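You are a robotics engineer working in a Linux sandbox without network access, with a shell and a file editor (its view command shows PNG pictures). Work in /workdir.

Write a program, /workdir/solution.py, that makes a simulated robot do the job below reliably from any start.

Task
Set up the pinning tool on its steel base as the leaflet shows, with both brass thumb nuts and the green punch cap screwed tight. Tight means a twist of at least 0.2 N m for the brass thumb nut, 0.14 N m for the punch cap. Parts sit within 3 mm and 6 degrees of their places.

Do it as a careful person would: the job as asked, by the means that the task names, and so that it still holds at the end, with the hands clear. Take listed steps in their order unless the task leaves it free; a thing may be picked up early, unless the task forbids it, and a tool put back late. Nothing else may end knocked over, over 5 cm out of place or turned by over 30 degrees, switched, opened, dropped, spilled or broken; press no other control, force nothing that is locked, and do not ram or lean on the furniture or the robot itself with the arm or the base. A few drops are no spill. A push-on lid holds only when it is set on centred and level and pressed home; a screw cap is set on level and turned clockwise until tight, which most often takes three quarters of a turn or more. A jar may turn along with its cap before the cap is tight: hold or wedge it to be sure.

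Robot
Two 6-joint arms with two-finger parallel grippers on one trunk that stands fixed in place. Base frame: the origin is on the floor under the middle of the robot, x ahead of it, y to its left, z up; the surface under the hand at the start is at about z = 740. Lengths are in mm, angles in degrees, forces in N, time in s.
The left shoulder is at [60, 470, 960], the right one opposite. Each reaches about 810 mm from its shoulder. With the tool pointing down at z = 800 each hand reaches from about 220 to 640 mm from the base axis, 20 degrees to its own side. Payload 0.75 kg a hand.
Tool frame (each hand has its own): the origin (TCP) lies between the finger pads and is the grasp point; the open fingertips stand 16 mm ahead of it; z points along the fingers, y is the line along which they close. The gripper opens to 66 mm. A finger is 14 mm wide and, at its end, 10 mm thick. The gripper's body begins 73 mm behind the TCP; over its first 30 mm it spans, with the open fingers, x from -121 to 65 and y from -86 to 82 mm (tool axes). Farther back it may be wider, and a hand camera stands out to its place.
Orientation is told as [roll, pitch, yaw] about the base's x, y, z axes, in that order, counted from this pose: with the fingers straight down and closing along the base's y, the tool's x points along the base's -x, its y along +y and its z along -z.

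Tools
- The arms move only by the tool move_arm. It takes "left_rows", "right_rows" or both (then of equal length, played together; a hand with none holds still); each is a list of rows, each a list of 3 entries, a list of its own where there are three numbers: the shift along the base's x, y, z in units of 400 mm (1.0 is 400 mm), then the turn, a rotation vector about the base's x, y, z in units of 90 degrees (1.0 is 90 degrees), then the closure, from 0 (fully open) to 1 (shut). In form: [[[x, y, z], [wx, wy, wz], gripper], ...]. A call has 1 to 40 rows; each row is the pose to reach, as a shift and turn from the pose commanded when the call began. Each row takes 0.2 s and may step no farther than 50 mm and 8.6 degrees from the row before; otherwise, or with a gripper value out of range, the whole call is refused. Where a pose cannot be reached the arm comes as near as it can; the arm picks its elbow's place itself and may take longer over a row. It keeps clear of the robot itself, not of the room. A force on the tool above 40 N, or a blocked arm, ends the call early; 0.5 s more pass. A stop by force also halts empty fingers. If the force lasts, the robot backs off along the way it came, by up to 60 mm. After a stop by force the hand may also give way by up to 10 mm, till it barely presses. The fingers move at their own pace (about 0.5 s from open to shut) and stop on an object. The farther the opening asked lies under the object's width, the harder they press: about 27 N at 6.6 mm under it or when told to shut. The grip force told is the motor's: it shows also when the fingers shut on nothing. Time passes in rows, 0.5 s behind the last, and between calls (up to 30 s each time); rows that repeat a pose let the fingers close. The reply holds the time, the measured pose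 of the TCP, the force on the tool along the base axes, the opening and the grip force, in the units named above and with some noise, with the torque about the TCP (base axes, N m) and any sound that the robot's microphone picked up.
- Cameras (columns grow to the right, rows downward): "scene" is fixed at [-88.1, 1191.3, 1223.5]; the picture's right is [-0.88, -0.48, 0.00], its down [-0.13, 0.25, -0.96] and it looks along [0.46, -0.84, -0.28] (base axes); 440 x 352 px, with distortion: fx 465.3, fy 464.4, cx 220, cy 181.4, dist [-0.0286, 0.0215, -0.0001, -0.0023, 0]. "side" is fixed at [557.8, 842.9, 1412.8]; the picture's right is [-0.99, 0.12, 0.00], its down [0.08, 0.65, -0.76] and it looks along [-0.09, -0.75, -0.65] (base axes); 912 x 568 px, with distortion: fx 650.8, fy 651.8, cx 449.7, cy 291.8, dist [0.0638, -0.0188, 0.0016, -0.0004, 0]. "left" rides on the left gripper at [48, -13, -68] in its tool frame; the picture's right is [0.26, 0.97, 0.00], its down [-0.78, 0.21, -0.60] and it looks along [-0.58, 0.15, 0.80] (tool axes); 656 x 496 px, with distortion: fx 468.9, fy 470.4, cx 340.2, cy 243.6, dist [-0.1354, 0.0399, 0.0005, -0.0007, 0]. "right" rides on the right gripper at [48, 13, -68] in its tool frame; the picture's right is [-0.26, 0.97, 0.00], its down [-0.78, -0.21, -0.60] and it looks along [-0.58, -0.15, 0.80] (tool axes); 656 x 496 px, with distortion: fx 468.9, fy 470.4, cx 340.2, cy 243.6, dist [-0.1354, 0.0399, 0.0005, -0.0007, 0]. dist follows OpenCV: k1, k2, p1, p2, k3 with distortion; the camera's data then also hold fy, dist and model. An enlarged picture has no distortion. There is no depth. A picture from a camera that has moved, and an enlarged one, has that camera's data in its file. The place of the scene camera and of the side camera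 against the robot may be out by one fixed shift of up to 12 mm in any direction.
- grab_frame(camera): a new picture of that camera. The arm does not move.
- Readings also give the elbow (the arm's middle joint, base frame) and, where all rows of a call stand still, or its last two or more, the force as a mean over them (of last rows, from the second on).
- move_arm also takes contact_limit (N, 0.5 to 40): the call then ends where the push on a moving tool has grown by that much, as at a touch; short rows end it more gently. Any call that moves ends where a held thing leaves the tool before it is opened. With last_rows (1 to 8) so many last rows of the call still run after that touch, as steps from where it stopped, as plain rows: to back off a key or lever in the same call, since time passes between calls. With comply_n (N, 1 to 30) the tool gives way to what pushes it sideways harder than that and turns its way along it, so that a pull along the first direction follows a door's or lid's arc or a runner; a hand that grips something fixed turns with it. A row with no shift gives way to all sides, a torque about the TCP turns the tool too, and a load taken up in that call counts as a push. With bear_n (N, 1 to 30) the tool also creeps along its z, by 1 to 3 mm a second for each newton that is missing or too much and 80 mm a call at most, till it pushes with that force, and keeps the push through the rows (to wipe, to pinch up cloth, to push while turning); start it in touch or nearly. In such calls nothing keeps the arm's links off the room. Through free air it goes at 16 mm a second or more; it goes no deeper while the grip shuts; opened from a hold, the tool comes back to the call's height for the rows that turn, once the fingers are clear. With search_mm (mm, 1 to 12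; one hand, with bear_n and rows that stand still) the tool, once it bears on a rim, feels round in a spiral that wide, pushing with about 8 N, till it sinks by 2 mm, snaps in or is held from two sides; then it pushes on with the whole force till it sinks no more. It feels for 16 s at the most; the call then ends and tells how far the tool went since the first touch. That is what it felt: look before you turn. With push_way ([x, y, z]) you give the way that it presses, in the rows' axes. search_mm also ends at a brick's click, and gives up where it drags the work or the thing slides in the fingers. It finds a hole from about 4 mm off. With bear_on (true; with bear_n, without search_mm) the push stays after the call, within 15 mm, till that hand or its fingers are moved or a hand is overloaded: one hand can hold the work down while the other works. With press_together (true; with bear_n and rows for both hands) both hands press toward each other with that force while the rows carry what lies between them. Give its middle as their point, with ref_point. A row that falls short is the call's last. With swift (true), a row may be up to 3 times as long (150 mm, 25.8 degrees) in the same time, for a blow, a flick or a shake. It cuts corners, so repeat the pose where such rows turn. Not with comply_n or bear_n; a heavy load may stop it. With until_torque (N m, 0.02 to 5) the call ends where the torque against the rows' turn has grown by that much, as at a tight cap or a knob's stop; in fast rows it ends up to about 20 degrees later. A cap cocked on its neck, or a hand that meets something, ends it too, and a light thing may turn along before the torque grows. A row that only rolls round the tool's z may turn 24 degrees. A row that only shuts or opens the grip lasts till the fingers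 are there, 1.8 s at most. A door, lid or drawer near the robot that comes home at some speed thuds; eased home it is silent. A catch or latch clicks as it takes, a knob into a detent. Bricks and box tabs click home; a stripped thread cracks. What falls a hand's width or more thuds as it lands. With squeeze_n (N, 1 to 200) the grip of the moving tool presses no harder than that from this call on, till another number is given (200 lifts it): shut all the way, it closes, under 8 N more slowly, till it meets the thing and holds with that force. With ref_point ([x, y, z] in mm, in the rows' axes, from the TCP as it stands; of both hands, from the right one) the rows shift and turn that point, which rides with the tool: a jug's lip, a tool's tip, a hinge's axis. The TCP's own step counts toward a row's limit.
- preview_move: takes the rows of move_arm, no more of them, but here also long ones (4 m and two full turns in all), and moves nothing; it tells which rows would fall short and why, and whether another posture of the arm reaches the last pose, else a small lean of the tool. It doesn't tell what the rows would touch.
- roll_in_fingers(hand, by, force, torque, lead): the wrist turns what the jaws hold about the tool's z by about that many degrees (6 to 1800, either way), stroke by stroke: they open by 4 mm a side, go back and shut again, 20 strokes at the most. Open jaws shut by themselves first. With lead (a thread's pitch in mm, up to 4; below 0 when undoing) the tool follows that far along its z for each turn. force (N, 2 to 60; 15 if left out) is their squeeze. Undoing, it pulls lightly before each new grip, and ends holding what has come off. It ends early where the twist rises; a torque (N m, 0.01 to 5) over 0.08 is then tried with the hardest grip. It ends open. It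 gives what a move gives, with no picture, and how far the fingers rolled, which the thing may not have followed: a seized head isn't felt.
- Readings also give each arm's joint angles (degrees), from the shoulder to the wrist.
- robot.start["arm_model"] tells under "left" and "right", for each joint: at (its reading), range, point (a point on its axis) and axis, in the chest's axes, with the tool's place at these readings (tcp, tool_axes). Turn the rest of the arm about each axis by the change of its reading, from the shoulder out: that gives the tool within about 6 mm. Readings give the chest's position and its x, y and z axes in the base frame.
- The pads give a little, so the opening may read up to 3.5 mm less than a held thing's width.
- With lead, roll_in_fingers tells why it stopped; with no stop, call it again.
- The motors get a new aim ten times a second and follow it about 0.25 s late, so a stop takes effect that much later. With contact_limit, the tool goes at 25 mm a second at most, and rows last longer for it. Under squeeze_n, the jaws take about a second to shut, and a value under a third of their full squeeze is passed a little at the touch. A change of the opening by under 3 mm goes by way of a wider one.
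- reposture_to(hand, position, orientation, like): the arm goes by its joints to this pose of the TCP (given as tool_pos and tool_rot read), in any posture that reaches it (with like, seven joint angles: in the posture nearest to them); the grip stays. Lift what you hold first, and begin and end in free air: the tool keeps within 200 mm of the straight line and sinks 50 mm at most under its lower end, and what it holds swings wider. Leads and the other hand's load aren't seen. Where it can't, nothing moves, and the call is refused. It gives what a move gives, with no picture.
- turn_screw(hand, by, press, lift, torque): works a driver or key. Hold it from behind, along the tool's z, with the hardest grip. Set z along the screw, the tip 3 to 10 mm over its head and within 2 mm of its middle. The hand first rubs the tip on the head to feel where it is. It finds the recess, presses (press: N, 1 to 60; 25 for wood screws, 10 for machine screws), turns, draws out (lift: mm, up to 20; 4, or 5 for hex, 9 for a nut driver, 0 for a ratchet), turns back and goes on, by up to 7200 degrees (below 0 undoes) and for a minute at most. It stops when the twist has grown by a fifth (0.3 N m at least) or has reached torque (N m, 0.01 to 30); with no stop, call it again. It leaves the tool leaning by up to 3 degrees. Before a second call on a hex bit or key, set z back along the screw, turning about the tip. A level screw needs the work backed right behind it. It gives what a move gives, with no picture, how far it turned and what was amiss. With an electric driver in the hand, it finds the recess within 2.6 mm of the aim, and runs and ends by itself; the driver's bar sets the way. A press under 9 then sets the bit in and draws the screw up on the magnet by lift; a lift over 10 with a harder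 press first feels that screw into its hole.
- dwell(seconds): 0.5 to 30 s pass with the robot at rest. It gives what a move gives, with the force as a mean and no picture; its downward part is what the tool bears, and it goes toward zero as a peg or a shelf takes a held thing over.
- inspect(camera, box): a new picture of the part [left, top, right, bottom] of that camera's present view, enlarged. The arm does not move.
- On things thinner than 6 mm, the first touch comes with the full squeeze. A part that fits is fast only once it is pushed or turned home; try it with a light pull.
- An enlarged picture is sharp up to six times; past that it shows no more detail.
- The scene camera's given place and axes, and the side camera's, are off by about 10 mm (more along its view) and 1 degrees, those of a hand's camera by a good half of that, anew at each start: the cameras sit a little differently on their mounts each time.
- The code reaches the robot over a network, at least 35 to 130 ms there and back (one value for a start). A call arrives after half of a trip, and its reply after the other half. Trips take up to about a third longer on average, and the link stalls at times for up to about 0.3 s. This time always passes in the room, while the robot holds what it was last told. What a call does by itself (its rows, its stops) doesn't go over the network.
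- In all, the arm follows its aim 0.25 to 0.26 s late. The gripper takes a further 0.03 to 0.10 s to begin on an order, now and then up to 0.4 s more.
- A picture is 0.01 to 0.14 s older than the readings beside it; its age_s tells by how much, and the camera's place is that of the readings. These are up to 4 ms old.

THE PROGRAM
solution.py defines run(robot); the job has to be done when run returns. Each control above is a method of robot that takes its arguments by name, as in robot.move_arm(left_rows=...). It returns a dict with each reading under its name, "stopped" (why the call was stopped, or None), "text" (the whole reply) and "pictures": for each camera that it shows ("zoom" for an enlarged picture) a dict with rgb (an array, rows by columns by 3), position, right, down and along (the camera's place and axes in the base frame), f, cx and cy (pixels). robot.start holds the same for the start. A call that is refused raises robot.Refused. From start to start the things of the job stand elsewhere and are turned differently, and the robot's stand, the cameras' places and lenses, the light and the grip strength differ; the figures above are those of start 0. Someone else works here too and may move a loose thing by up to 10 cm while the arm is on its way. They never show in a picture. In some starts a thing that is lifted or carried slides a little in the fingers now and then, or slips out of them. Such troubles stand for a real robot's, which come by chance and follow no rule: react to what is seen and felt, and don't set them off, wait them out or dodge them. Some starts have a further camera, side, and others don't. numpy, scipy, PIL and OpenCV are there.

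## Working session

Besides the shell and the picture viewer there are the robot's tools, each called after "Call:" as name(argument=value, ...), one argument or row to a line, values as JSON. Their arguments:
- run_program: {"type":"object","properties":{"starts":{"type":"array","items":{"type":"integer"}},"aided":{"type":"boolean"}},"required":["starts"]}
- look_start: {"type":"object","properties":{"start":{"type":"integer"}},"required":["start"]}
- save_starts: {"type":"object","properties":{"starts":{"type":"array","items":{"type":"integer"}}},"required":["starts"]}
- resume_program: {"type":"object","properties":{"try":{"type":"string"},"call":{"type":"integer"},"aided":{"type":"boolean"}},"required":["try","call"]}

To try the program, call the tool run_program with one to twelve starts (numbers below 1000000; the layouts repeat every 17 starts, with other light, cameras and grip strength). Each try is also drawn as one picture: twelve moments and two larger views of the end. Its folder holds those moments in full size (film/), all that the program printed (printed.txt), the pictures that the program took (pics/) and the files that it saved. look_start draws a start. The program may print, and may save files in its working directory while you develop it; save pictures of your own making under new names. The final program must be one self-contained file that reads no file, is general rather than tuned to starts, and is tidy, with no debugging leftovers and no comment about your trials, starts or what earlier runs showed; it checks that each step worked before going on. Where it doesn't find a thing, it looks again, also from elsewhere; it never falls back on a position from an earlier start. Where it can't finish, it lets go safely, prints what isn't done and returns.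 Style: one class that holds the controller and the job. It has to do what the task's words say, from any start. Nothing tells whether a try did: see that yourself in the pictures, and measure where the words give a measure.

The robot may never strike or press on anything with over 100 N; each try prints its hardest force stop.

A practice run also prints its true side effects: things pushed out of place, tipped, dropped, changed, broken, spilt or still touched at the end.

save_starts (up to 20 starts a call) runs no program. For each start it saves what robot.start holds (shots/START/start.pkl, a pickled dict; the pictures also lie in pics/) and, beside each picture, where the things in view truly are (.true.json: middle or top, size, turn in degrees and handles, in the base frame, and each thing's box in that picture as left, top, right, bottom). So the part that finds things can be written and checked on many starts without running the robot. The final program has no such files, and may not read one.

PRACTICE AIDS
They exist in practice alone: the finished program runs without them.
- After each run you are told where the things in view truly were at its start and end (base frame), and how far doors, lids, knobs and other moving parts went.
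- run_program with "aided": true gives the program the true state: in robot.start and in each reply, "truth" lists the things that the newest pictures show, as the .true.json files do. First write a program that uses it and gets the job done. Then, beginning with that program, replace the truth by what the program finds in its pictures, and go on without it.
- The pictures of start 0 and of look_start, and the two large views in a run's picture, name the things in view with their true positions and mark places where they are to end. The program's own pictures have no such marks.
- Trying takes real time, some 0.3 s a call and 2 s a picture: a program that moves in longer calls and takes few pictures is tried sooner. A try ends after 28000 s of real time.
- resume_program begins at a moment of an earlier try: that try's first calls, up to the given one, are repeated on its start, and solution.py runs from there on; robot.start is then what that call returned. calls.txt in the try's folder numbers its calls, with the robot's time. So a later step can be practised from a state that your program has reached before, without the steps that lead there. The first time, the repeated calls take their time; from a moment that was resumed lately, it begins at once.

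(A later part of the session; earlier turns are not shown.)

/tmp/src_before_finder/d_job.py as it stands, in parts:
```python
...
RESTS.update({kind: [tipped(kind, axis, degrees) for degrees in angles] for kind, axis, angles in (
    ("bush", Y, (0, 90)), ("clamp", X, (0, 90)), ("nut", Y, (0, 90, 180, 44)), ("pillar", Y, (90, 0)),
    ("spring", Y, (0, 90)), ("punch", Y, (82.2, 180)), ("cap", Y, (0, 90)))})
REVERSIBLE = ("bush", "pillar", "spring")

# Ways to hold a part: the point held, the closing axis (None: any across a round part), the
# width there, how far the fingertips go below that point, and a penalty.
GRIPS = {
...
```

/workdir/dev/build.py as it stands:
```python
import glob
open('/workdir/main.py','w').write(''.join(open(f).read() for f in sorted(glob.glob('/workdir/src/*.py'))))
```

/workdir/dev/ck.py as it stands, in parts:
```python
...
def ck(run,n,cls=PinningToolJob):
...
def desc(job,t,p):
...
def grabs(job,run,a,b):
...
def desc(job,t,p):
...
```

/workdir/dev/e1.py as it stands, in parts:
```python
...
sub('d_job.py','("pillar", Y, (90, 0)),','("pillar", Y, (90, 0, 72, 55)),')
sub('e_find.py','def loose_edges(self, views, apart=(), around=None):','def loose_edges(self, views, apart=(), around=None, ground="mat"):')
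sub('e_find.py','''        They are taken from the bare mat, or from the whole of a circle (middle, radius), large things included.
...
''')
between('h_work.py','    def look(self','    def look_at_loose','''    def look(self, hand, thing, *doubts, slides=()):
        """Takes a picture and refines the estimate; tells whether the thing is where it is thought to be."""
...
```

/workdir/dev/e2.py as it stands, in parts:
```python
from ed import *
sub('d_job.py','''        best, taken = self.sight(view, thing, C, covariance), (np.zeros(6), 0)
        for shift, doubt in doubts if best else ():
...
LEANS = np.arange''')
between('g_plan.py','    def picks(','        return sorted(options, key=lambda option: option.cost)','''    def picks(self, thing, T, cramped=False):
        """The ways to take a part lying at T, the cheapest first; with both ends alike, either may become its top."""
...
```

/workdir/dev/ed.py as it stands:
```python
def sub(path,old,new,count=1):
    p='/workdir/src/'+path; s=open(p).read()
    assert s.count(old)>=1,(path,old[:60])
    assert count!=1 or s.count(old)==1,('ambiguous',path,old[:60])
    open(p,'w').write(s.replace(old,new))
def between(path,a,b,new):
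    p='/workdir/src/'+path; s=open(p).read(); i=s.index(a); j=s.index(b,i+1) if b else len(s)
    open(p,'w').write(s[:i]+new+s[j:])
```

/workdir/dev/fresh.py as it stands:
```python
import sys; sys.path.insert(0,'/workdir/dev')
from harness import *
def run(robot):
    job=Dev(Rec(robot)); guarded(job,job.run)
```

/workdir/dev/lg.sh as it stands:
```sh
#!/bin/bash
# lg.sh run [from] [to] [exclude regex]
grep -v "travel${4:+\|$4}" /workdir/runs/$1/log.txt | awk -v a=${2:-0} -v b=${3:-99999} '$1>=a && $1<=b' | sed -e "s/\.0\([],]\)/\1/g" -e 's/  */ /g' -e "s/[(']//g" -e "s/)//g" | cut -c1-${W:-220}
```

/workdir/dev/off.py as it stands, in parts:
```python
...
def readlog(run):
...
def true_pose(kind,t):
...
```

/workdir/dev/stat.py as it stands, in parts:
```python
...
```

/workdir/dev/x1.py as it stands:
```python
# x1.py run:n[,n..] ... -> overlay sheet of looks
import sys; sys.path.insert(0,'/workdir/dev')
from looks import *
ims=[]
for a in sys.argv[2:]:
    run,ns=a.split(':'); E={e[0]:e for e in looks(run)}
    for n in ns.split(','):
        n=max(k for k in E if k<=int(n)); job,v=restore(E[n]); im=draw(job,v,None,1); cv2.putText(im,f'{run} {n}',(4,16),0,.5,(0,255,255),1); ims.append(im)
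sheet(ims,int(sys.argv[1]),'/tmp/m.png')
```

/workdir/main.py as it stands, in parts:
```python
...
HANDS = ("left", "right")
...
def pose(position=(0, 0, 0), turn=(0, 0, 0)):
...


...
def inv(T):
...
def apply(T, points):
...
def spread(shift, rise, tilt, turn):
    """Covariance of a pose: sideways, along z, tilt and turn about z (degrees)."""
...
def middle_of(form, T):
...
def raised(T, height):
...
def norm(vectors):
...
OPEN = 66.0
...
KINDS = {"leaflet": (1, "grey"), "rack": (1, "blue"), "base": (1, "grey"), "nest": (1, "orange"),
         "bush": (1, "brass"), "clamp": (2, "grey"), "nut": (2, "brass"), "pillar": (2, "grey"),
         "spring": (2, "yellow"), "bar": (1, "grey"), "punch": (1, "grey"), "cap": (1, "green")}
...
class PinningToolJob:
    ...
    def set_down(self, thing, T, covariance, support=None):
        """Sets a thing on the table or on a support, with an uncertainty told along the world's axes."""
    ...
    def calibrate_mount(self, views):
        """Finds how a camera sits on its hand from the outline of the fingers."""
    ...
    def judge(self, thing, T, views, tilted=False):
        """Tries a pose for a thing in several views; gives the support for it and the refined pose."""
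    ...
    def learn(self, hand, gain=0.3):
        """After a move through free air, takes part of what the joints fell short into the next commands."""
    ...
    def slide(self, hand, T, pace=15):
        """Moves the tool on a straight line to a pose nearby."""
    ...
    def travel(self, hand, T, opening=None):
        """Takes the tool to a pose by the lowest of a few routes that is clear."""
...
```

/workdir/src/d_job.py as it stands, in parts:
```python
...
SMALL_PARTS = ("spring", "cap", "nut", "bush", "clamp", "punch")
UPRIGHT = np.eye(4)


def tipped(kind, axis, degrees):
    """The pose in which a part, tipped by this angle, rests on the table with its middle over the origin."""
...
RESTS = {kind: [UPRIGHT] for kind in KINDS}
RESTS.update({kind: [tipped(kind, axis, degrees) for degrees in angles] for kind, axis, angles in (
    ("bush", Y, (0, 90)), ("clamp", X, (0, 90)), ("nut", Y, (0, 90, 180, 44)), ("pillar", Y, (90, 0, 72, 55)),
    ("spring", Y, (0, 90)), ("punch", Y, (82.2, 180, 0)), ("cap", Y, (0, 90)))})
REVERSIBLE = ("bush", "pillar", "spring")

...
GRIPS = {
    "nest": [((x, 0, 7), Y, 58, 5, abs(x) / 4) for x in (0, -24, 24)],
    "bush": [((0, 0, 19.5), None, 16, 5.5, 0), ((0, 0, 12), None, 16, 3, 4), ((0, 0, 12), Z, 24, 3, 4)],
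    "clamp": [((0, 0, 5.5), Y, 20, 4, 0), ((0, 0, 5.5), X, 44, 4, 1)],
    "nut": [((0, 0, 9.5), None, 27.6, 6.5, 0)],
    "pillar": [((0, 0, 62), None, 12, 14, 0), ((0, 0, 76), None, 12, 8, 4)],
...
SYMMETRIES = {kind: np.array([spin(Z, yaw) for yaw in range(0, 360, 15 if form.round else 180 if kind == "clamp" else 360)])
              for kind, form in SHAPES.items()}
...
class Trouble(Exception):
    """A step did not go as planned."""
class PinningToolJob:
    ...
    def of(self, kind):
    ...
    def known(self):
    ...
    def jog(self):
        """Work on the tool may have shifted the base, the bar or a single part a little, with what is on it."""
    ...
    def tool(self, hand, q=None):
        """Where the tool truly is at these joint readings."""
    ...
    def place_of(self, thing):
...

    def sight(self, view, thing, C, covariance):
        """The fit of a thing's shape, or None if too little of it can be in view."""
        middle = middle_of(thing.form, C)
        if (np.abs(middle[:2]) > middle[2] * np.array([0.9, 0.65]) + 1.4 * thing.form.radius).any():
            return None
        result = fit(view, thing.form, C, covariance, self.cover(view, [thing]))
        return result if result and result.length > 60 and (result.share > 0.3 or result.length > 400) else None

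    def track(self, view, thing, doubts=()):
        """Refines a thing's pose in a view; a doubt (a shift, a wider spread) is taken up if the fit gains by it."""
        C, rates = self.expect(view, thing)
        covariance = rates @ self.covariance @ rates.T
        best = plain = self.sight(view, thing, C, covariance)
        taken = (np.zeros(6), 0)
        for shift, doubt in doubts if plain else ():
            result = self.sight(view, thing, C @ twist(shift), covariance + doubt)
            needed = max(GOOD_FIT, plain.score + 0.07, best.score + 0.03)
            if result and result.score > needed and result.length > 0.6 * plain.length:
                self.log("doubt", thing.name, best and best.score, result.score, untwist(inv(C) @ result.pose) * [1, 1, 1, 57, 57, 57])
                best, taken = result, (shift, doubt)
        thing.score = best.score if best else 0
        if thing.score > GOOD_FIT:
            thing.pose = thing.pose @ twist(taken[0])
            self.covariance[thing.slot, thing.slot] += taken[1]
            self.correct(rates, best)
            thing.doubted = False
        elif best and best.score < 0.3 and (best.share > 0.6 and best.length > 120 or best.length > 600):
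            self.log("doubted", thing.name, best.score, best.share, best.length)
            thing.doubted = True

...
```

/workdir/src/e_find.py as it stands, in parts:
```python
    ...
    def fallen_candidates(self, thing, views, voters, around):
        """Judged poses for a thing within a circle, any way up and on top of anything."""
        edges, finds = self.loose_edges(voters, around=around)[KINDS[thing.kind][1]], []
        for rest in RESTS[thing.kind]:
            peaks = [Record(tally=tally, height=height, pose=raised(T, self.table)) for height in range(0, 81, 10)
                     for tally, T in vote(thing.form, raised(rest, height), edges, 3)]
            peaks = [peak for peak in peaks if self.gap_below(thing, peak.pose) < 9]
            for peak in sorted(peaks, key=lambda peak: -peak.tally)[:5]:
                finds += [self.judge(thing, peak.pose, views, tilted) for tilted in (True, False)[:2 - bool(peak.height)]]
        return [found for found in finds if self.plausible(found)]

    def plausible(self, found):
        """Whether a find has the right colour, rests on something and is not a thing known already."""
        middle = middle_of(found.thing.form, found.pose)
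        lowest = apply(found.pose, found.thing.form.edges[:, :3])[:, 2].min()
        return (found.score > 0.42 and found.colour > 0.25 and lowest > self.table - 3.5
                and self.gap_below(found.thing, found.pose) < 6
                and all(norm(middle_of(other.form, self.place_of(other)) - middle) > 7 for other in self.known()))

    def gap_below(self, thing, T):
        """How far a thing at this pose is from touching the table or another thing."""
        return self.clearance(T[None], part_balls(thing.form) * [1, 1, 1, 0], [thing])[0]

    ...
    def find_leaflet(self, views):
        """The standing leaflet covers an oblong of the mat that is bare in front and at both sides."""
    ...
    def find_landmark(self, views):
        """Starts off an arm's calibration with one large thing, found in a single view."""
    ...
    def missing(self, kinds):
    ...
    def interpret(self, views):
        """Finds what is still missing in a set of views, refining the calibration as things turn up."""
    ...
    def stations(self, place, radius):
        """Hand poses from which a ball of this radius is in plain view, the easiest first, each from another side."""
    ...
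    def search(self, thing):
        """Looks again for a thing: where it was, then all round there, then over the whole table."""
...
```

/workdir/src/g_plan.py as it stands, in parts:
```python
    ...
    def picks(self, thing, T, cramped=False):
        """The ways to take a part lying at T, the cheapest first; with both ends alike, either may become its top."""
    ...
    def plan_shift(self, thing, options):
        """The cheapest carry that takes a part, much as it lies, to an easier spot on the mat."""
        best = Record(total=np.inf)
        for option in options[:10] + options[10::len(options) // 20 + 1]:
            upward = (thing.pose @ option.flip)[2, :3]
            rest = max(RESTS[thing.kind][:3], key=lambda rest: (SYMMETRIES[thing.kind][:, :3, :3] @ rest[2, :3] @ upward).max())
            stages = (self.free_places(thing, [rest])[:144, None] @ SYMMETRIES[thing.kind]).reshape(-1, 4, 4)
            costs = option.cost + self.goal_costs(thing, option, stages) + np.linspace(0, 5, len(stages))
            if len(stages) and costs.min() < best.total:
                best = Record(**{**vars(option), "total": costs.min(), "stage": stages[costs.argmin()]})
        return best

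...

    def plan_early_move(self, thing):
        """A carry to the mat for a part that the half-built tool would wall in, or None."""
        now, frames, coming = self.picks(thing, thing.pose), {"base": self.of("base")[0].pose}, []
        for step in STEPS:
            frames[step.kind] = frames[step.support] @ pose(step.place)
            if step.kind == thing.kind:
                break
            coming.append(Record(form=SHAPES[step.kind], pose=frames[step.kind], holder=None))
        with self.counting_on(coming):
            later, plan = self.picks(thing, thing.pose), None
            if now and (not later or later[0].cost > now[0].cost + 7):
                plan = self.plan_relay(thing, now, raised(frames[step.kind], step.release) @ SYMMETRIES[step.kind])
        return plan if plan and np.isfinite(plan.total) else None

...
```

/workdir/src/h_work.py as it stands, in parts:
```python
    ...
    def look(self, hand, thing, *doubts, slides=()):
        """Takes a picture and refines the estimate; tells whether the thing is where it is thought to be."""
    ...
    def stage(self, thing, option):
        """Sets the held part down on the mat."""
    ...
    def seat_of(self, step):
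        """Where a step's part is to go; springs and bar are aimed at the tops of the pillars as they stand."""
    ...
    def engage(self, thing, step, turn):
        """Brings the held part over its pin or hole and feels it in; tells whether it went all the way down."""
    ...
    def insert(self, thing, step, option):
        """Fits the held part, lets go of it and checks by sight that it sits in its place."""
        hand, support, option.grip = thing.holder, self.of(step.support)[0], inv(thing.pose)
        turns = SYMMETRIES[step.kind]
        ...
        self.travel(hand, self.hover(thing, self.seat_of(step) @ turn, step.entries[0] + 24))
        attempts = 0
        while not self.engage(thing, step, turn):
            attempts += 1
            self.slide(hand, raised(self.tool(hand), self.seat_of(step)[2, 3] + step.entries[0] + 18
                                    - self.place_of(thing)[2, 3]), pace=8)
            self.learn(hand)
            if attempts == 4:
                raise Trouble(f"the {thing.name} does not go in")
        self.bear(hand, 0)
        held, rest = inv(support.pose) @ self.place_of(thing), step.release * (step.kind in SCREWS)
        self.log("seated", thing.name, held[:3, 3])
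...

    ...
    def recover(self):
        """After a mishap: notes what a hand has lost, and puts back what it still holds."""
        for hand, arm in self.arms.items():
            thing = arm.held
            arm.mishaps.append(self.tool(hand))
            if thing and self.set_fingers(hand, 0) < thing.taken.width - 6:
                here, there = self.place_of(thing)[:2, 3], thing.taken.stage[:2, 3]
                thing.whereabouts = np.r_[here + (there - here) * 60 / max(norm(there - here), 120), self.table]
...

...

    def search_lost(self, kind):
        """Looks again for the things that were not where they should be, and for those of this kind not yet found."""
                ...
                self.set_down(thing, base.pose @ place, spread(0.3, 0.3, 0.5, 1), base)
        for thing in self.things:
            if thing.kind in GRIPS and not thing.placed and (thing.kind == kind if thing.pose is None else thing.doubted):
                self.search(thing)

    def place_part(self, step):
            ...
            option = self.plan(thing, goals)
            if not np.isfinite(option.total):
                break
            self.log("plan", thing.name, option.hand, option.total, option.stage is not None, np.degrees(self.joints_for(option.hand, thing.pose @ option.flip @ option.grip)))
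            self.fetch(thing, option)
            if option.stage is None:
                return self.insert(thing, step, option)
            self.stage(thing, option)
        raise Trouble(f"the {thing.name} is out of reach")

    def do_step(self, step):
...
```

View /tmp/m.png

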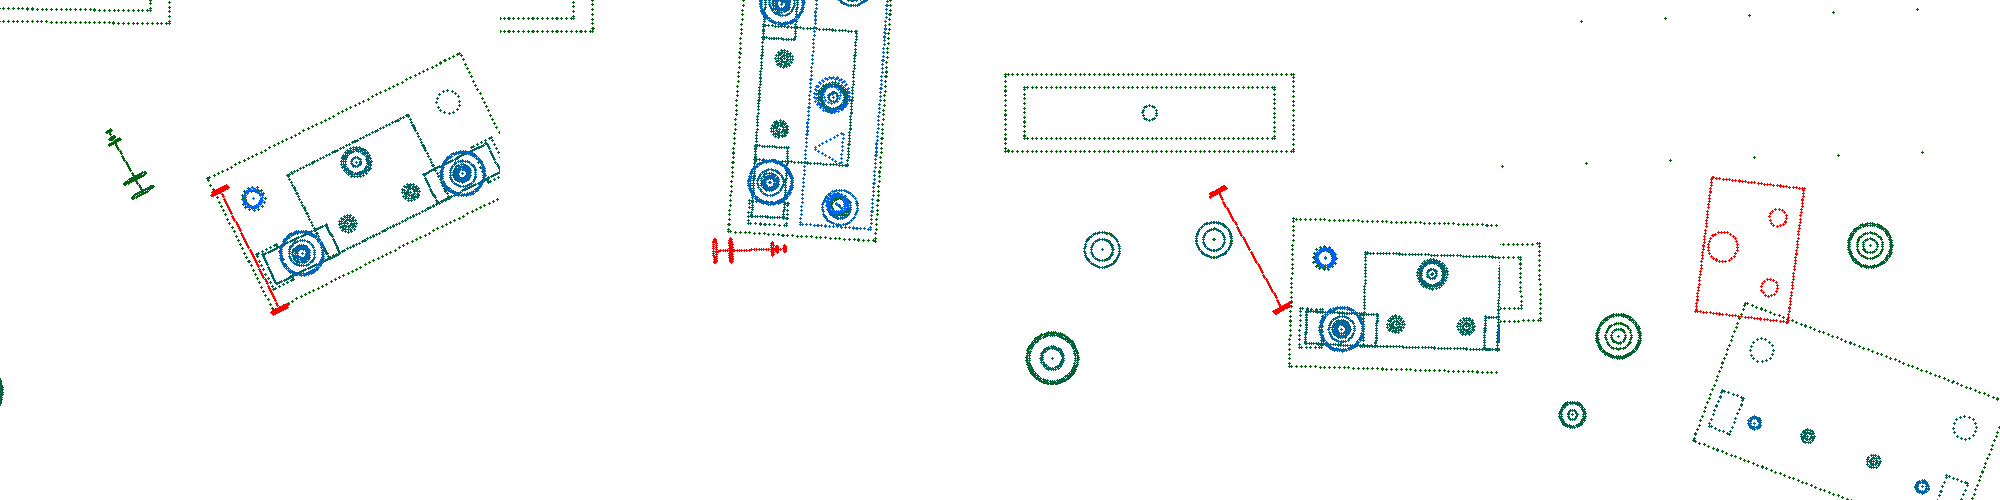

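```bash
cd /workdir; python3 - <<'E'
import glob,re,ast,collections
D=collections.defaultdict(list)
for f in sorted(glob.glob('runs/021_start*/log.txt')+glob.glob('runs/020_start*/log.txt')):
    L=[l for l in open(f) if ' look ' in l or ' seat ' in l or ' plan ' in l]
    name=None
    for i,l in enumerate(L):
        if ' plan ' in l: name=l.split()[2]
        if ' seat ' in l and ' look ' in L[i-1] and ' look ' in L[i-2]:
            s=[ast.literal_eval(x.split('look ')[1].replace('np.float64','')) for x in L[i-2:i]]
            D[name].append(tuple(x.get('base',0) for x in s)+(max([v for k,v in s[0].items() if k in('nest','bar') and k!=name]+[0]),))
for k,v in D.items(): print(k,len(v),'min',[min(x[i] for x in v) for i in range(3)],sorted(v)[:5])
E
dev/lg.sh 024_start5 40 140 "steer\|align\|TRUTH\|CHECK" | cut -c1-150 | head -50
```

```text
nest 15 min [0, 0, 0] [(0, 0, 0), (0, 0, 0.66), (0, 0.68, 0.79), (0, 0.85, 0), (0, 0.86, 0)]
bush 14 min [0, 0, 0.74] [(0, 0, 0.79), (0.8, 0.8, 0.92), (0.83, 0.88, 0.94), (0.85, 0.82, 0.93), (0.85, 0.88, 0.84)]
clamp 27 min [0.8, 0.77, 0] [(0.8, 0.78, 0.86), (0.85, 0.84, 0.85), (0.85, 0.89, 0), (0.86, 0.77, 0.94), (0.87, 0.89, 0.67)]
nut 27 min [0.79, 0.75, 0] [(0.79, 0.79, 0), (0.79, 0.79, 0.76), (0.79, 0.82, 0), (0.81, 0.82, 0.9), (0.83, 0.79, 0)]
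pillar 23 min [0, 0, 0] [(0, 0, 0), (0, 0, 0.83), (0, 0.88, 0.69), (0, 0.95, 0), (0, 0.97, 0)]
spring 20 min [0, 0, 0] [(0, 0, 0), (0, 0, 0.75), (0, 0, 0.8), (0, 0, 0.82), (0, 0, 0.83)]
bar 10 min [0, 0, 0] [(0, 0, 0), (0, 0, 0), (0, 0, 0), (0, 0, 0), (0, 0, 0)]
punch 8 min [0, 0, 0] [(0, 0, 0), (0, 0, 0), (0, 0, 0), (0, 0, 0), (0, 0, 0)]
cap 10 min [0, 0, 0.67] [(0, 0, 0.67), (0, 0, 0.72), (0, 0, 0.75), (0, 0, 0.83), (0, 0, 0.87)]
41 look {nest: 0.87}
46 gripped nest 57.30 58
47 CHAOS nest 0.41
48 stopped fake drop
48 TROUBLE the right arm was stopped: fake drop
57 guesses [558.0, 29.0, 746.0, 1.0, 0.86, 2, 558.0, 29.0, 746.0, 1.0, 0.85, 2, 558.0, 29.0, 745.0, 1.0, 0.76, 2, 558.0, 29.0, 746.0, 1.0, 0.76, 2]
63 confirm nest [558.02 28.57 745.51] 2 [557.0, 29.0, 746.0, 1.0, False, 0.89, 1.0, 2, 557.0, 29.0, 746.0, 1.0, True, 0.89, 1.0, 2, 557.0, 29.0, 746.0
63 SEARCH nest array[557., 29., 746.], array[-0., 0., 1.]
63 plan nest right 13.26 False [45.22 64.37 49.37 -7.84 27. 15.46]
65 look {nest: 0.93}
67 look {nest: 0.87}
70 gripped nest 57.00 58
71 SHOVE [383.27 -0.46 740.24]
73 doubted pillar 1 0.19 0.69 153.84
73 doubted pillar 2 0.19 0.70 127.22
73 look {rack: 0.47, nest: 0.76, bush: 0.83, clamp 2: 0.81, pillar 1: 0.19, pillar 2: 0.19, spring 1: 0.71, spring 2: 0.79}
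78 TROUBLE the right hand has met something
82 doubted nest 0.02 0.83 1855.90
82 look {nest: 0.02}
87 lower 0 15.24 [1.01 1.17] [-2.6, -1.9, 6.8]
96 confirm nest [557.4 30.25 746.07] 2 [551.0, 23.0, 745.0, 1.0, True, 0.9, 1.0, 2, 551.0, 23.0, 745.0, 1.0, True, 0.9, 1.0, 2, 551.0, 24.0, 745.0, 1.
96 SEARCH nest array[551., 24., 746.], array[-0., 0., 1.]
101 confirm pillar 1 [574.97 303.11 787.81] 2 [575.0, 304.0, 789.0, 1.0, True, 0.75, 0.46, 2, 575.0, 304.0, 790.0, 1.0, True, 0.75, 0.45, 2, 575.0, 30
101 SEARCH pillar 1 array[575., 304., 789.], array[-0., -0., 1.]
105 confirm pillar 2 [574.48 419.16 787.69] 2 [575.0, 419.0, 788.0, 1.0, True, 0.78, 0.39, 2, 575.0, 419.0, 788.0, 1.0, True, 0.77, 0.39, 2, 575.0, 41
105 SEARCH pillar 2 array[575., 419., 788.], array[-0., 0., 1.]
105 plan nest right 15.03 False [45.22 63.95 48.44 -5.48 32.24 13.26]
108 look {nest: 0.92}
110 look {nest: 0.88}
114 gripped nest 57.60 58
117 look {rack: 0.8, nest: 0.85, bush: 0.82, nut 2: 0.75, pillar 1: 0.76, pillar 2: 0.62, spring 1: 0.78, spring 2: 0.74}
122 TROUBLE the right hand has met something
126 doubt nest 0.03 0.93 [ 2.22 0.14 8.36 0.55 -21.02 -0.78]
126 look {nest: 0.93}
131 lower 0 13.61 [ 9.58 -7.35] [3.9, -3.6, 4.1]
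134 plan nest right 17.64 False [44.08 63.06 47.09 -1.14 42.14 8.59]
136 look {nest: 0.87}
```

```bash
cd /workdir; python3 - <<'E'
import glob,re,ast,collections
for f in sorted(glob.glob('runs/021_start*/log.txt')+glob.glob('runs/020_start*/log.txt')):
    L=[l for l in open(f) if ' look ' in l or ' seat ' in l or ' plan ' in l]
    for i,l in enumerate(L):
        if ' plan ' in l: name=l.split()[2]
        if ' seat ' in l and ' look ' in L[i-1] and ' look ' in L[i-2] and name in('nest','pillar','bush'):
            s=ast.literal_eval(L[i-1].split('look ')[1].replace('np.float64',''))
            if 'base' not in s: print(f[5:-8],name,L[i-1].strip())
E
python3 dev/stat.py 021 2>&1 | tail -25 | cut -c1-200
```

```text
020_start2 pillar 476 look {'pillar 1': (0.73), 'bar': (0.83), 'cap': (0.29)}
020_start5 nest 50 look {'nest': (0.84), 'rack': (0.78), 'pillar 1': (0.71), 'pillar 2': (0.72), 'cap': (0.76), 'spring 1': (0.7), 'spring 2': (0.79), 'nut 2': (0.78), 'bush': (0.83)}
020_start7 nest 180 look {'nest': (0.88), 'bar': (0.64), 'clamp 2': (0.77)}
020_start7 bush 221 look {'bush': (0.9)}
021_start13 pillar 479 look {'pillar 1': (0.74)}
021_start14 pillar 481 look {'nest': (0.95), 'bush': (0.9), 'pillar 2': (0.88)}
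nest 7 score [0.86 0.89 0.9  0.91] aside [0.38 0.39 0.61] above -0.89 -0.29 deg [0.3  0.32 0.38]
bush 7 score [0.82 0.83 0.83 0.85] aside [0.2  0.49 0.52] above -0.57 0.13 deg [0.6  0.61 0.7 ]
clamp 14 score [0.86 0.87 0.88 0.9 ] aside [0.56 0.58 0.86] above -1.52 0.05 deg [1.37 1.43 1.67]
nut 28 score [0.71 0.76 0.77 0.77] aside [0.57 0.69 0.72] above -0.75 7.74 deg [0.63 0.73 0.8 ]
pillar 12 score [0.74 0.75 0.78 0.79] aside [0.47 0.51 0.85] above -1.38 0.7 deg [0.25 0.28 0.33]
spring 10 score [0.69 0.74 0.78 0.81] aside [1.05 1.22 1.26] above -0.52 0.68 deg [1.24 1.3  1.31]
bar 5 score [0.73 0.75 0.77 0.84] aside [0.82 1.13 1.19] above -1.01 -0.43 deg [0.42 0.55 0.64]
punch 5 score [0.54 0.72 0.75 0.79] aside [ 0.22  0.24 14.81] above -2.19 0.41 deg [1.11 1.99 5.11]
cap 8 score [0.58 0.69 0.7  0.7 ] aside [0.9  1.   2.02] above -1.06 3.88 deg [0.6  0.71 0.81]
```

```bash
cd /workdir/dev; python3 x1.py 3 020_start2:476 020_start5:50 020_start7:180,221 021_start13:479 021_start14:481 && echo ok
```

```text
ok
```

View /tmp/m.png

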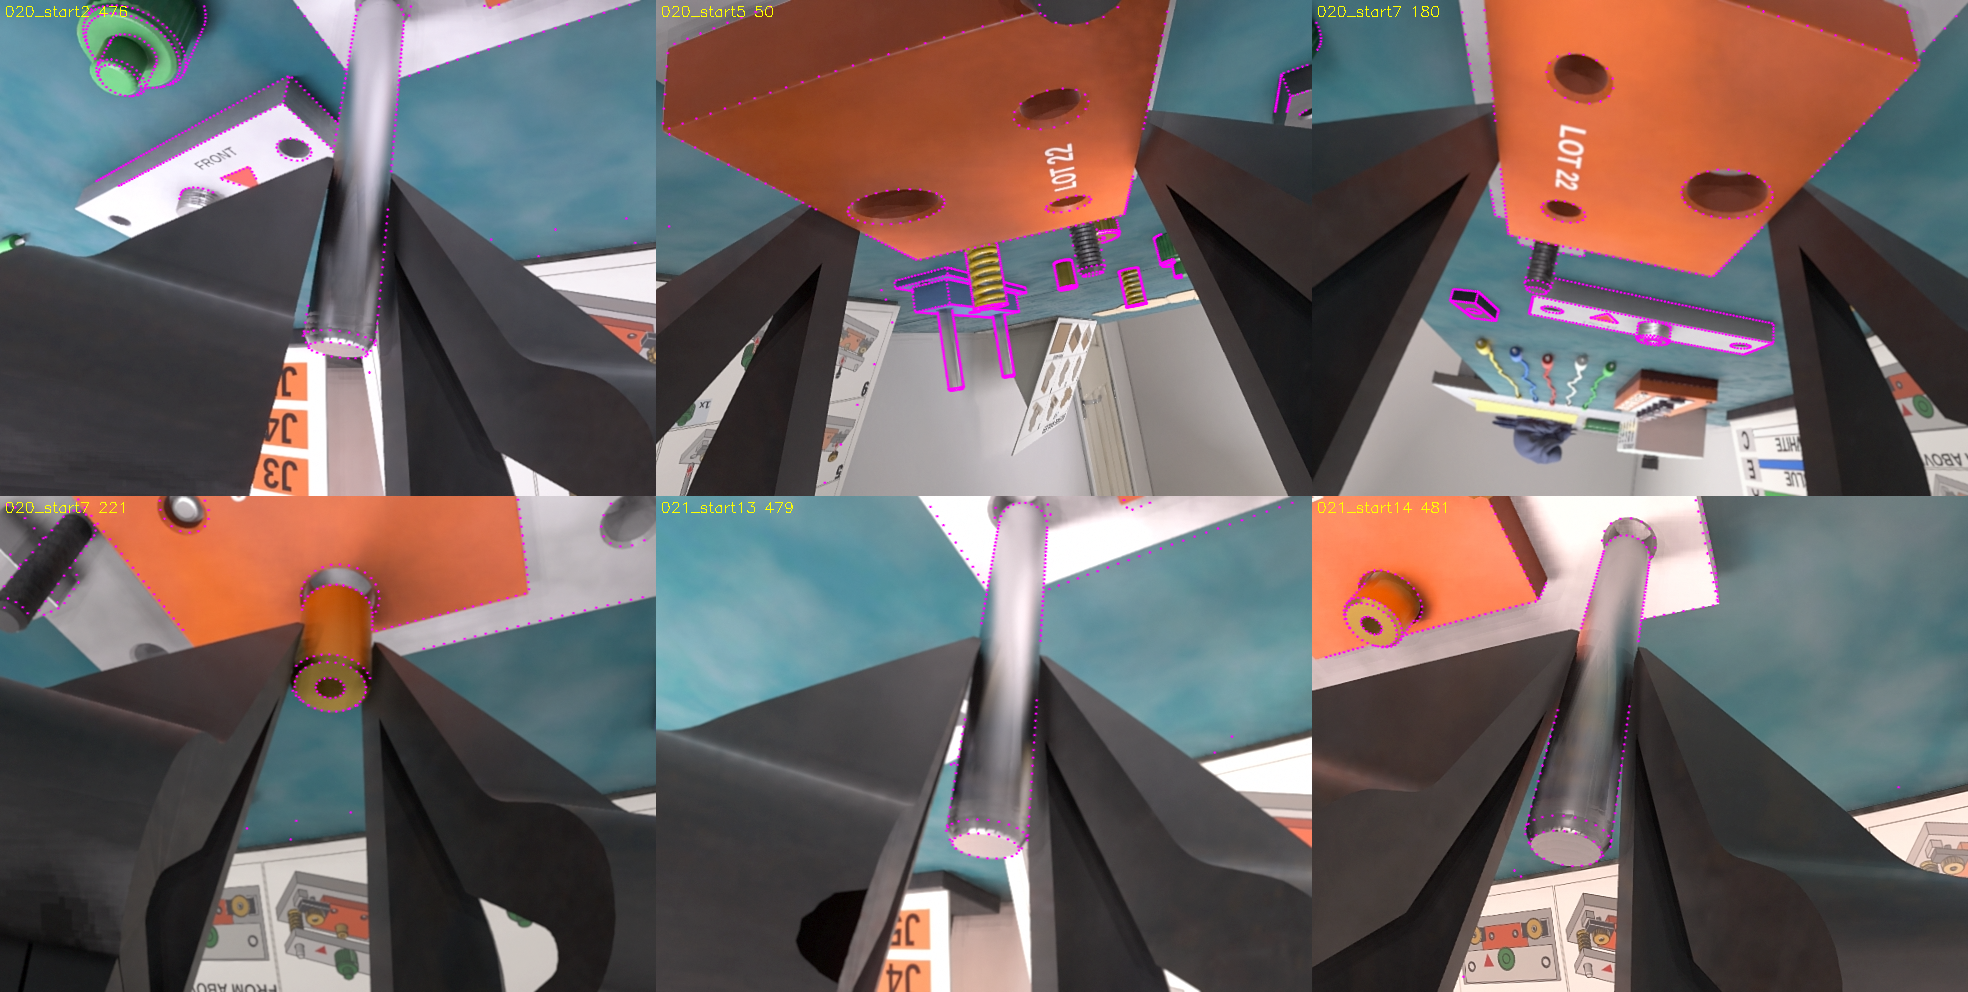

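```bash
cd /workdir/dev; cat > e3.py <<'E'
from ed import *
sub('d_job.py','def sight(self, view, thing, C, covariance):','def sight(self, view, thing, C, covariance, enough=400):')
sub('d_job.py','or result.length > 400) else None','or result.length > enough) else None')
sub('d_job.py','best = plain = self.sight(view, thing, C, covariance)','best = plain = self.sight(view, thing, C, covariance, 150)')
sub('d_job.py','("pillar", Y, (90, 0, 72, 55)),','("pillar", Y, (90, 0)),')
sub('d_job.py','("punch", Y, (82.2, 180, 0)), ("cap", Y, (0, 90)))})\n','''("punch", Y, (82.2, 180)), ("cap", Y, (0, 90)))})
# How a fallen part can also lean on something or stand in a hole.
PROPPED = {kind: [tipped(kind, Y, degrees) for degrees in angles]
           for kind, angles in (("pillar", (72, 55)), ("punch", (0, 58, 112)), ("spring", (64,)), ("bush", (62,)))}
''')
sub('e_find.py','        for rest in RESTS[thing.kind]:\n','        for rest in RESTS[thing.kind] + PROPPED.get(thing.kind, []):\n')
between('e_find.py','    def plausible(','    def gap_below','''    def plausible(self, found):
        """Whether a find has the right colour, rests on something and is not a thing known already."""
        middle = middle_of(found.thing.form, found.pose)
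        lowest = apply(found.pose, found.thing.form.edges[:, :3])[:, 2].min()
        sunk = np.inf if found.pose[2, 2] > 0.95 else 4
        return (found.score > 0.42 and found.colour > 0.25 and lowest > self.table - 3.5
                and -sunk < self.gap_below(found.thing, found.pose) < 6
                and all(norm(middle_of(other.form, self.place_of(other)) - middle) > 7 for other in self.known()))

''')
between('g_plan.py','            upward = (thing.pose','            stages = (self.free','''            upward = (thing.pose @ option.flip @ SYMMETRIES[thing.kind])[:, 2, :3]
            rest = max(RESTS[thing.kind], key=lambda rest: (upward @ rest[2, :3]).max())
''')
sub('g_plan.py','    def plan_early_move(','''    def plan_clearing(self, thing):
        """A loose part that is in the way of taking this one, and the carry that takes it off."""
        for other in sorted(self.known(), key=lambda other: norm(other.pose[:3, 3] - thing.pose[:3, 3]))[1:6]:
            if other.kind in GRIPS and not other.placed:
                T, other.pose = other.pose, None
                freed, other.pose = self.picks(thing, thing.pose, cramped=True), T
                option = self.plan_shift(other, self.picks(other, T) if freed else [])
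                if np.isfinite(option.total):
                    return other, option
        thing.doubted = True
        raise Trouble(f"the {thing.name} is out of reach")

    def plan_early_move(''')
sub('h_work.py','''            if not np.isfinite(option.total):
                break
''','''            if not np.isfinite(option.total):
                thing, option = self.plan_clearing(thing)
''')
sub('h_work.py','''            if option.stage is None:
                return self.insert(thing, step, option)
            self.stage(thing, option)
        raise Trouble(f"the {thing.name} is out of reach")
''','''            if option.stage is None:
                return self.insert(thing, step, option)
            self.stage(thing, option)
        raise Trouble(f"the {step.kind} cannot be brought to its place")
''')
sub('h_work.py','''        attempts = 0
        while not self.engage(thing, step, turn):
            attempts += 1
            self.slide(hand, raised(self.tool(hand), self.seat_of(step)[2, 3] + step.entries[0] + 18
                                    - self.place_of(thing)[2, 3]), pace=8)
            self.learn(hand)
            if attempts == 4:
                raise Trouble(f"the {thing.name} does not go in")
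''','''        attempts = 0
        while not self.engage(thing, step, turn):
            attempts += 1
            self.slide(hand, raised(self.tool(hand), self.seat_of(step)[2, 3] + step.entries[0] + 18
                                    - self.place_of(thing)[2, 3]), pace=8)
            self.learn(hand)
            self.jog()
            if attempts == 4:
                raise Trouble(f"the {thing.name} does not go in")
''')
sub('h_work.py','''            arm.mishaps.append(self.tool(hand))
''','''            arm.mishaps.append(self.tool(hand))
            base.doubted |= bool(thing) and norm(self.place_of(thing)[:3, 3] - base.pose[:3, 3]) < 130
''')
sub('h_work.py','''        """After a mishap: notes what a hand has lost, and puts back what it still holds."""
''','''        """After a mishap: notes what a hand has lost, puts back what it still holds, and doubts a base near by."""
        base = self.of("base")[0]
''')
E
python3 e3.py; cd ..; python3 dev/build.py; python3 dev/attrs.py | grep -v top; cat dev/u8.py | head -30
```

```text
undefined methods: set()
unused: ['__init__']
long lines [262, 575, 794, 926, 958, 1061, 1102, 1131, 1442, 1445, 1640, 1737, 1828, 1878, 1897] 1952
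from off import *
import json
def layout(s):
    T={}
    for f in glob.glob(f'shots/{s}/pics/*.true.json'):
        for t in json.load(open(f))['things']:
            if t['name'] in NAME: T[(NAME[t['name']],tuple(t['centre']))]=t
    return [(k[0],t) for k,t in T.items()]
def mkjob(s):
    job=PinningToolJob(Record(start=pickle.load(open(f'shots/{s}/start.pkl','rb')))); L=layout(s)
    c=np.mean([t['centre'] for k,t in L if k=='pillar'],0); job.set_down(job.of('rack')[0],pose([c[0],c[1],740])@spin(Z,-90),spread(1,1,1,1))
    lf=[t for k,t in L if k=='leaflet']; lc,ly=(lf[0]['centre'],lf[0]['yaw']) if lf else (c+[165,-205,0],-90)
    job.of('leaflet')[0].pose=pose([lc[0],lc[1],740])@spin(Z,ly)@pose([0,-96,0])@spin(X,54)
    for k,t in L:
        if k not in('pillar','leaflet'): job.missing([k])[0].pose=true_pose(k,t)
    job.mat_seen=lambda v,p:((p[:,0]>c[0]-245)&(p[:,1]>c[1]-570),None)
    return job
if __name__=='__main__':
  for s in map(int,sys.argv[1:]):
    job=mkjob(s); t0=time.time(); print(s,end=': ')
    d=lambda p:f"{p.hand[0]}{np.degrees(np.arccos(np.clip(-(t.pose@p.flip@p.grip)[2,2],-1,1))):.0f}:{p.total:.0f}{'' if p.stage is None else '>'+str(p.stage[:2,3].astype(int))}" if p.total<1e9 else 'X'
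    for t in job.things[3:]:
        p=job.plan_early_move(t)
        if p: print('EARLY',t.name,d(p),end='; '); t.pose=p.stage
    for st in STEPS:
        kind=st.kind; goal=job.of(st.support)[0].pose@pose(st.place); goals=raised(goal,st.release)@SYMMETRIES[kind]
        th=[t for t in job.of(kind) if not t.placed]; P=[job.plan_carry(t,t.pose,goals) for t in th]; t=th[np.argmin([p.total for p in P])]
        p=job.plan(t,goals); print(kind[:3],d(p),end='')
        if p.total<1e9 and p.stage is not None: t.pose=p.stage; p=job.plan(t,goals); print(' '+d(p),end='')
        t.pose=goal; t.placed=True
```

```bash
cd /workdir/dev; cat > e4.py <<'E'
from ed import *
sub('e_find.py','''        sunk = np.inf if found.pose[2, 2] > 0.95 else 4
''','''        sunk = np.inf if found.pose[2, 2] > 0.95 else 4
        others = [] if found.thing.kind == "base" else self.known()
''')
sub('e_find.py','> 7 for other in self.known()))','> 7 for other in others))')
between('h_work.py','    def search_lost(','        for thing in self.things:\n            if thing.kind in GRIPS and not thing.placed and','''    def check_base(self):
        """Looks at a base that may have been moved, and if need be finds it anew with all that is on it."""
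        base = self.of("base")[0]
        self.jog()
        for station in self.stations(middle_of(base.form, base.pose), base.form.radius)[:2]:
            self.travel(station.hand, station.tool, OPEN)
            if self.look(station.hand, base) and base.score > 0.65:
                return
        riders, last = [(thing, inv(base.pose) @ thing.pose) for thing in self.things if thing.placed], base.pose
        self.search(base)
        if base.pose is None:
            base.pose, base.doubted = last, True
            raise Trouble("the base is not found")
        for thing, place in riders:
            self.set_down(thing, base.pose @ place, spread(0.3, 0.3, 0.5, 1), base)

    def search_lost(self, kind):
        """Looks again for the things that were not where they should be, and for those of this kind not yet found."""
        if self.of("base")[0].doubted:
            self.check_base()
''')
E
python3 e4.py; cd ..; python3 dev/build.py; cat > dev/a6.py <<'E'
# offline survey on recorded runs
from ck import *
import ast
class J(PinningToolJob):
    def log(s,*w):
        if w[0]=='find' and (w[1]=='punch' or w[3]<.6): print('  ',w[1],w[2].round(),round(w[3],2),round(w[4],2),w[5],end=';')
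for run in sys.argv[1:]:
    L=readlog(f'/workdir/runs/{run}'); job=J(Record(start={**L[0],'pictures':L[0]['pics']})); V=grabs(job,run,0,35); t0=time.time(); print(run,end=' ')
    views=[]
    for h in HANDS:
        own=[v for v in V if v.hand==h]; ex=own.pop()
        job.calibrate_mount([own[0],ex,own[3],own[4]]); print(round(job.find_landmark(own[::-1]),2),end=' '); views+=own
    job.find_leaflet(views); job.interpret(views)
    tr=ast.literal_eval([l for l in open(f'/workdir/runs/{run}/log.txt') if ' TRUTH' in l][0].split('TRUTH ')[1])
    print('\n   missing',[t.name for t in job.missing(KINDS)],[(t.name,round(e)) for t in job.known() if t.kind not in('rack','leaflet') and (e:=min([norm(middle_of(t.form,t.pose)[:2]-x[1][:2]) for x in tr if x[0]==t.kind]+[999]))>6],round(time.time()-t0),'s',flush=True)
E
cd dev; (python3 a6.py 024_start7 020_start7 024_start0 020_start2 020_start3 > /tmp/o1 &  python3 a6.py 020_start4 020_start6 021_start11 021_start13 021_start15 > /tmp/o2; wait); cat /tmp/o1 /tmp/o2
```

```text
024_start7 0.84 0.83    punch [789. 350.] 0.47 0.77 2;   punch [790. 349.] 0.45 0.79 2;   punch [789. 349.] 0.48 0.77 2;   punch [789. 350.] 0.47 0.77 2;   punch [789. 350.] 0.47 0.77 2;
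   missing ['punch'] [] 38 s
020_start7 0.83 0.83    punch [788. 345.] 0.48 0.75 2;
   missing ['punch'] [] 36 s
024_start0 0.84 0.86    punch [590.  81.] 0.56 0.91 6;
   missing [] [('bar', 6)] 28 s
020_start2 0.86 0.85    punch [347.  96.] 0.62 0.72 6;
   missing [] [] 28 s
020_start3 0.79 0.81    punch [312. 379.] 0.83 0.81 2;
   missing ['bush'] [('base', 8), ('nest', 8), ('clamp 1', 8), ('clamp 2', 8), ('nut 1', 8), ('nut 2', 7), ('pillar 1', 8), ('pillar 2', 8), ('spring 1', 8), ('spring 2', 8), ('bar', 8), ('punch', 8), ('cap', 6)] 29 s
020_start4 0.8 0.81    punch [386. 191.] 0.61 0.77 6;   spring [410. 428.] 0.5 0.94 1;   spring [410. 428.] 0.51 0.94 1;   spring [410. 428.] 0.51 0.94 1;   spring [410. 428.] 0.51 0.94 1;   spring [410. 428.] 0.5 0.94 1;
   missing ['spring 2'] [] 37 s
020_start6 0.87 0.81    punch [305. 391.] 0.77 0.76 2;
   missing [] [] 23 s
021_start11 0.79 0.76    punch [284. 181.] 0.69 0.87 2;
   missing [] [] 29 s
021_start13 0.82 0.8    punch [383. 238.] 0.65 0.95 4;
   missing [] [] 29 s
021_start15 0.85 0.84    punch [530.  58.] 0.66 0.88 6;
   missing [] [('nest', 9), ('bush', 10), ('clamp 1', 9), ('clamp 2', 8), ('nut 1', 8), ('pillar 1', 8), ('pillar 2', 8), ('spring 2', 10), ('bar', 12), ('punch', 9), ('cap', 7)] 23 s
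```

```bash
cd /workdir; grep -h " survey \[" runs/02[0-4]_start*/log.txt | cut -d'[' -f1,2 | sort | uniq -c; grep " survey \[" runs/02[0-4]_start*/log.txt | grep -v ":35 " | cut -c1-70;  dev/lg.sh 020_start3 0 70 "steer\|align" | cut -c1-100 | head -20; grep -h "TRUTH" runs/020_start3/log.txt | head -1 | sed -e "s/\.0\([],]\)/\1/g" | cut -c1-400
```

```text
     17 35 survey [] 
      5 69 survey ['punch'] 
      6 69 survey [] 
runs/020_start1/log.txt:69 survey [] [array([-2.44,  0.41, -0.46,  5.0
runs/020_start2/log.txt:69 survey ['punch'] [array([ 0.13, -0.11,  0.0
runs/020_start3/log.txt:69 survey [] [array([ 0.25, -0.2 ,  0.49, -0.2
runs/020_start4/log.txt:69 survey ['punch'] [array([ 0.29,  0.02, -0.3
runs/020_start7/log.txt:69 survey ['punch'] [array([-0.8 ,  0.39, -0.1
runs/021_start12/log.txt:69 survey [] [array([-0.57, -0.24, -0.25,  0.
runs/022_start2/log.txt:69 survey ['punch'] [array([ 0.13, -0.11,  0.0
runs/022_start4/log.txt:69 survey [] [array([ 0.3 ,  0.02, -0.32, -1.4
runs/024_start1/log.txt:69 survey [] [array([-2.36,  0.43, -0.51,  5.0
runs/024_start3/log.txt:69 survey [] [array([ 0.25, -0.23,  0.57, -0.2
runs/024_start7/log.txt:69 survey ['punch'] [array([-0.8 ,  0.35, -0.1
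18 mount 0.95
35 mount 0.93
35 find nest [ 304.29 -188.89] 0.83 1.00 4
35 find rack [467.47 308.34] 0.77 0.96 6
35 find spring [403.11 279.79] 0.94 0.93 5
35 find spring [267.69 128.78] 0.93 0.99 3
35 find bush [429.27 432.37] 0.90 0.94 1
35 find clamp [426.44 -80.63] 0.83 0.93 6
35 find clamp [274.31 -6.05] 0.83 0.86 4
35 find nut [330.98 209.03] 0.78 0.98 4
35 find nut [274.9 267.99] 0.78 0.73 4
35 find cap [623.62 401.38] 0.78 1.00 3
35 find bush [428.92 432.51] 0.90 0.94 1
35 find punch [311.49 379.76] 0.78 0.79 2
35 find bush [428.83 432.56] 0.90 0.94 1
69 find bush [430.74 432.08] 0.84 0.87 6
69 survey [] [array[ 0.25, -0.2 , 0.49, -0.29, 1.41, 0.52], array[ 0.02, 0.19, -0.31, -0.07, 2.4 , -
69 TRUTH [base, [412, 84, 768], 176, 0, [740, 796], nest, [313, -189, 746], 111, 0, [740, 752], bush
69 CHECKPOINT survey t 148.90 cpu 56.80 MB 303
69 plan nest right 5.26 True [ 49.05 27.78 115.3 0.06 34.6 -60.2 ]
69 TRUTH [('base', [412, 84, 768], 176, 0, [740, 796]), ('nest', [313, -189, 746], 111, 0, [740, 752]), ('bush', [438, 431, 752], -71, 0, [740, 764]), ('clamp', [282, -7, 744], -93, 0, [740, 749]), ('pillar', [476, 368, 788], -90, 0, [746, 831]), ('spring', [411, 279, 760], -170, 0, [740, 780]), ('clamp', [434, -81, 744], -135, 0, [740, 749]), ('pillar', [476, 252, 788], -90, 0, [746, 831]), ('spr
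```

```bash
cd /workdir/dev; cat > e5.py <<'E'
from ed import *
sub('d_job.py','''        return result if result and result.length > 60 and (result.share > 0.3 or result.length > enough) else None
''','''        if result is None or result.length < 60 or (result.share < 0.3 and result.length < enough):
            return None
        result.score /= FAINT.get(thing.kind, 1)
        return result
''')
sub('d_job.py','''UPRIGHT = np.eye(4)
''','''# Dull parts show only this share of the edges that others do.
FAINT = {"punch": 0.88, "cap": 0.9}
UPRIGHT = np.eye(4)
''')
E
python3 e5.py; cd ..; python3 dev/build.py; cp dev/fresh.py solution.py; cd dev; cat > a7.py <<'E'
from ck import *
run='024_start7'; job=ck(run,272); V=grabs(job,run,262,264); t=job.of('punch')[0]
T=true_pose('punch',dict(centre=[770,358,746],yaw=-121))
print([job.judge(t,T,[v],True).score for v in V])
print([(s.hand,s.yaw,round(s.cost),s.tool[:3,3].round()) for s in job.stations(middle_of(t.form,T),t.form.radius)])
t.pose=T; print([desc(job,t,p) for p in job.picks(t,T)])
E
python3 a7.py
```

```text
[np.float64(0.8863724083003813), np.float64(0.7624725969633933)]
[('left', np.int64(330), 22, array([696., 386., 807.])), ('left', np.int64(30), 32, array([649., 262., 858.])), ('left', np.int64(0), 27, array([681., 341., 852.])), ('left', np.int64(300), 33, array([674., 479., 858.]))]
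['l44:10/0', 'l40:10/0', 'l40:11/0', 'l48:12/0', 'l44:12/0', 'l52:14/0']
```

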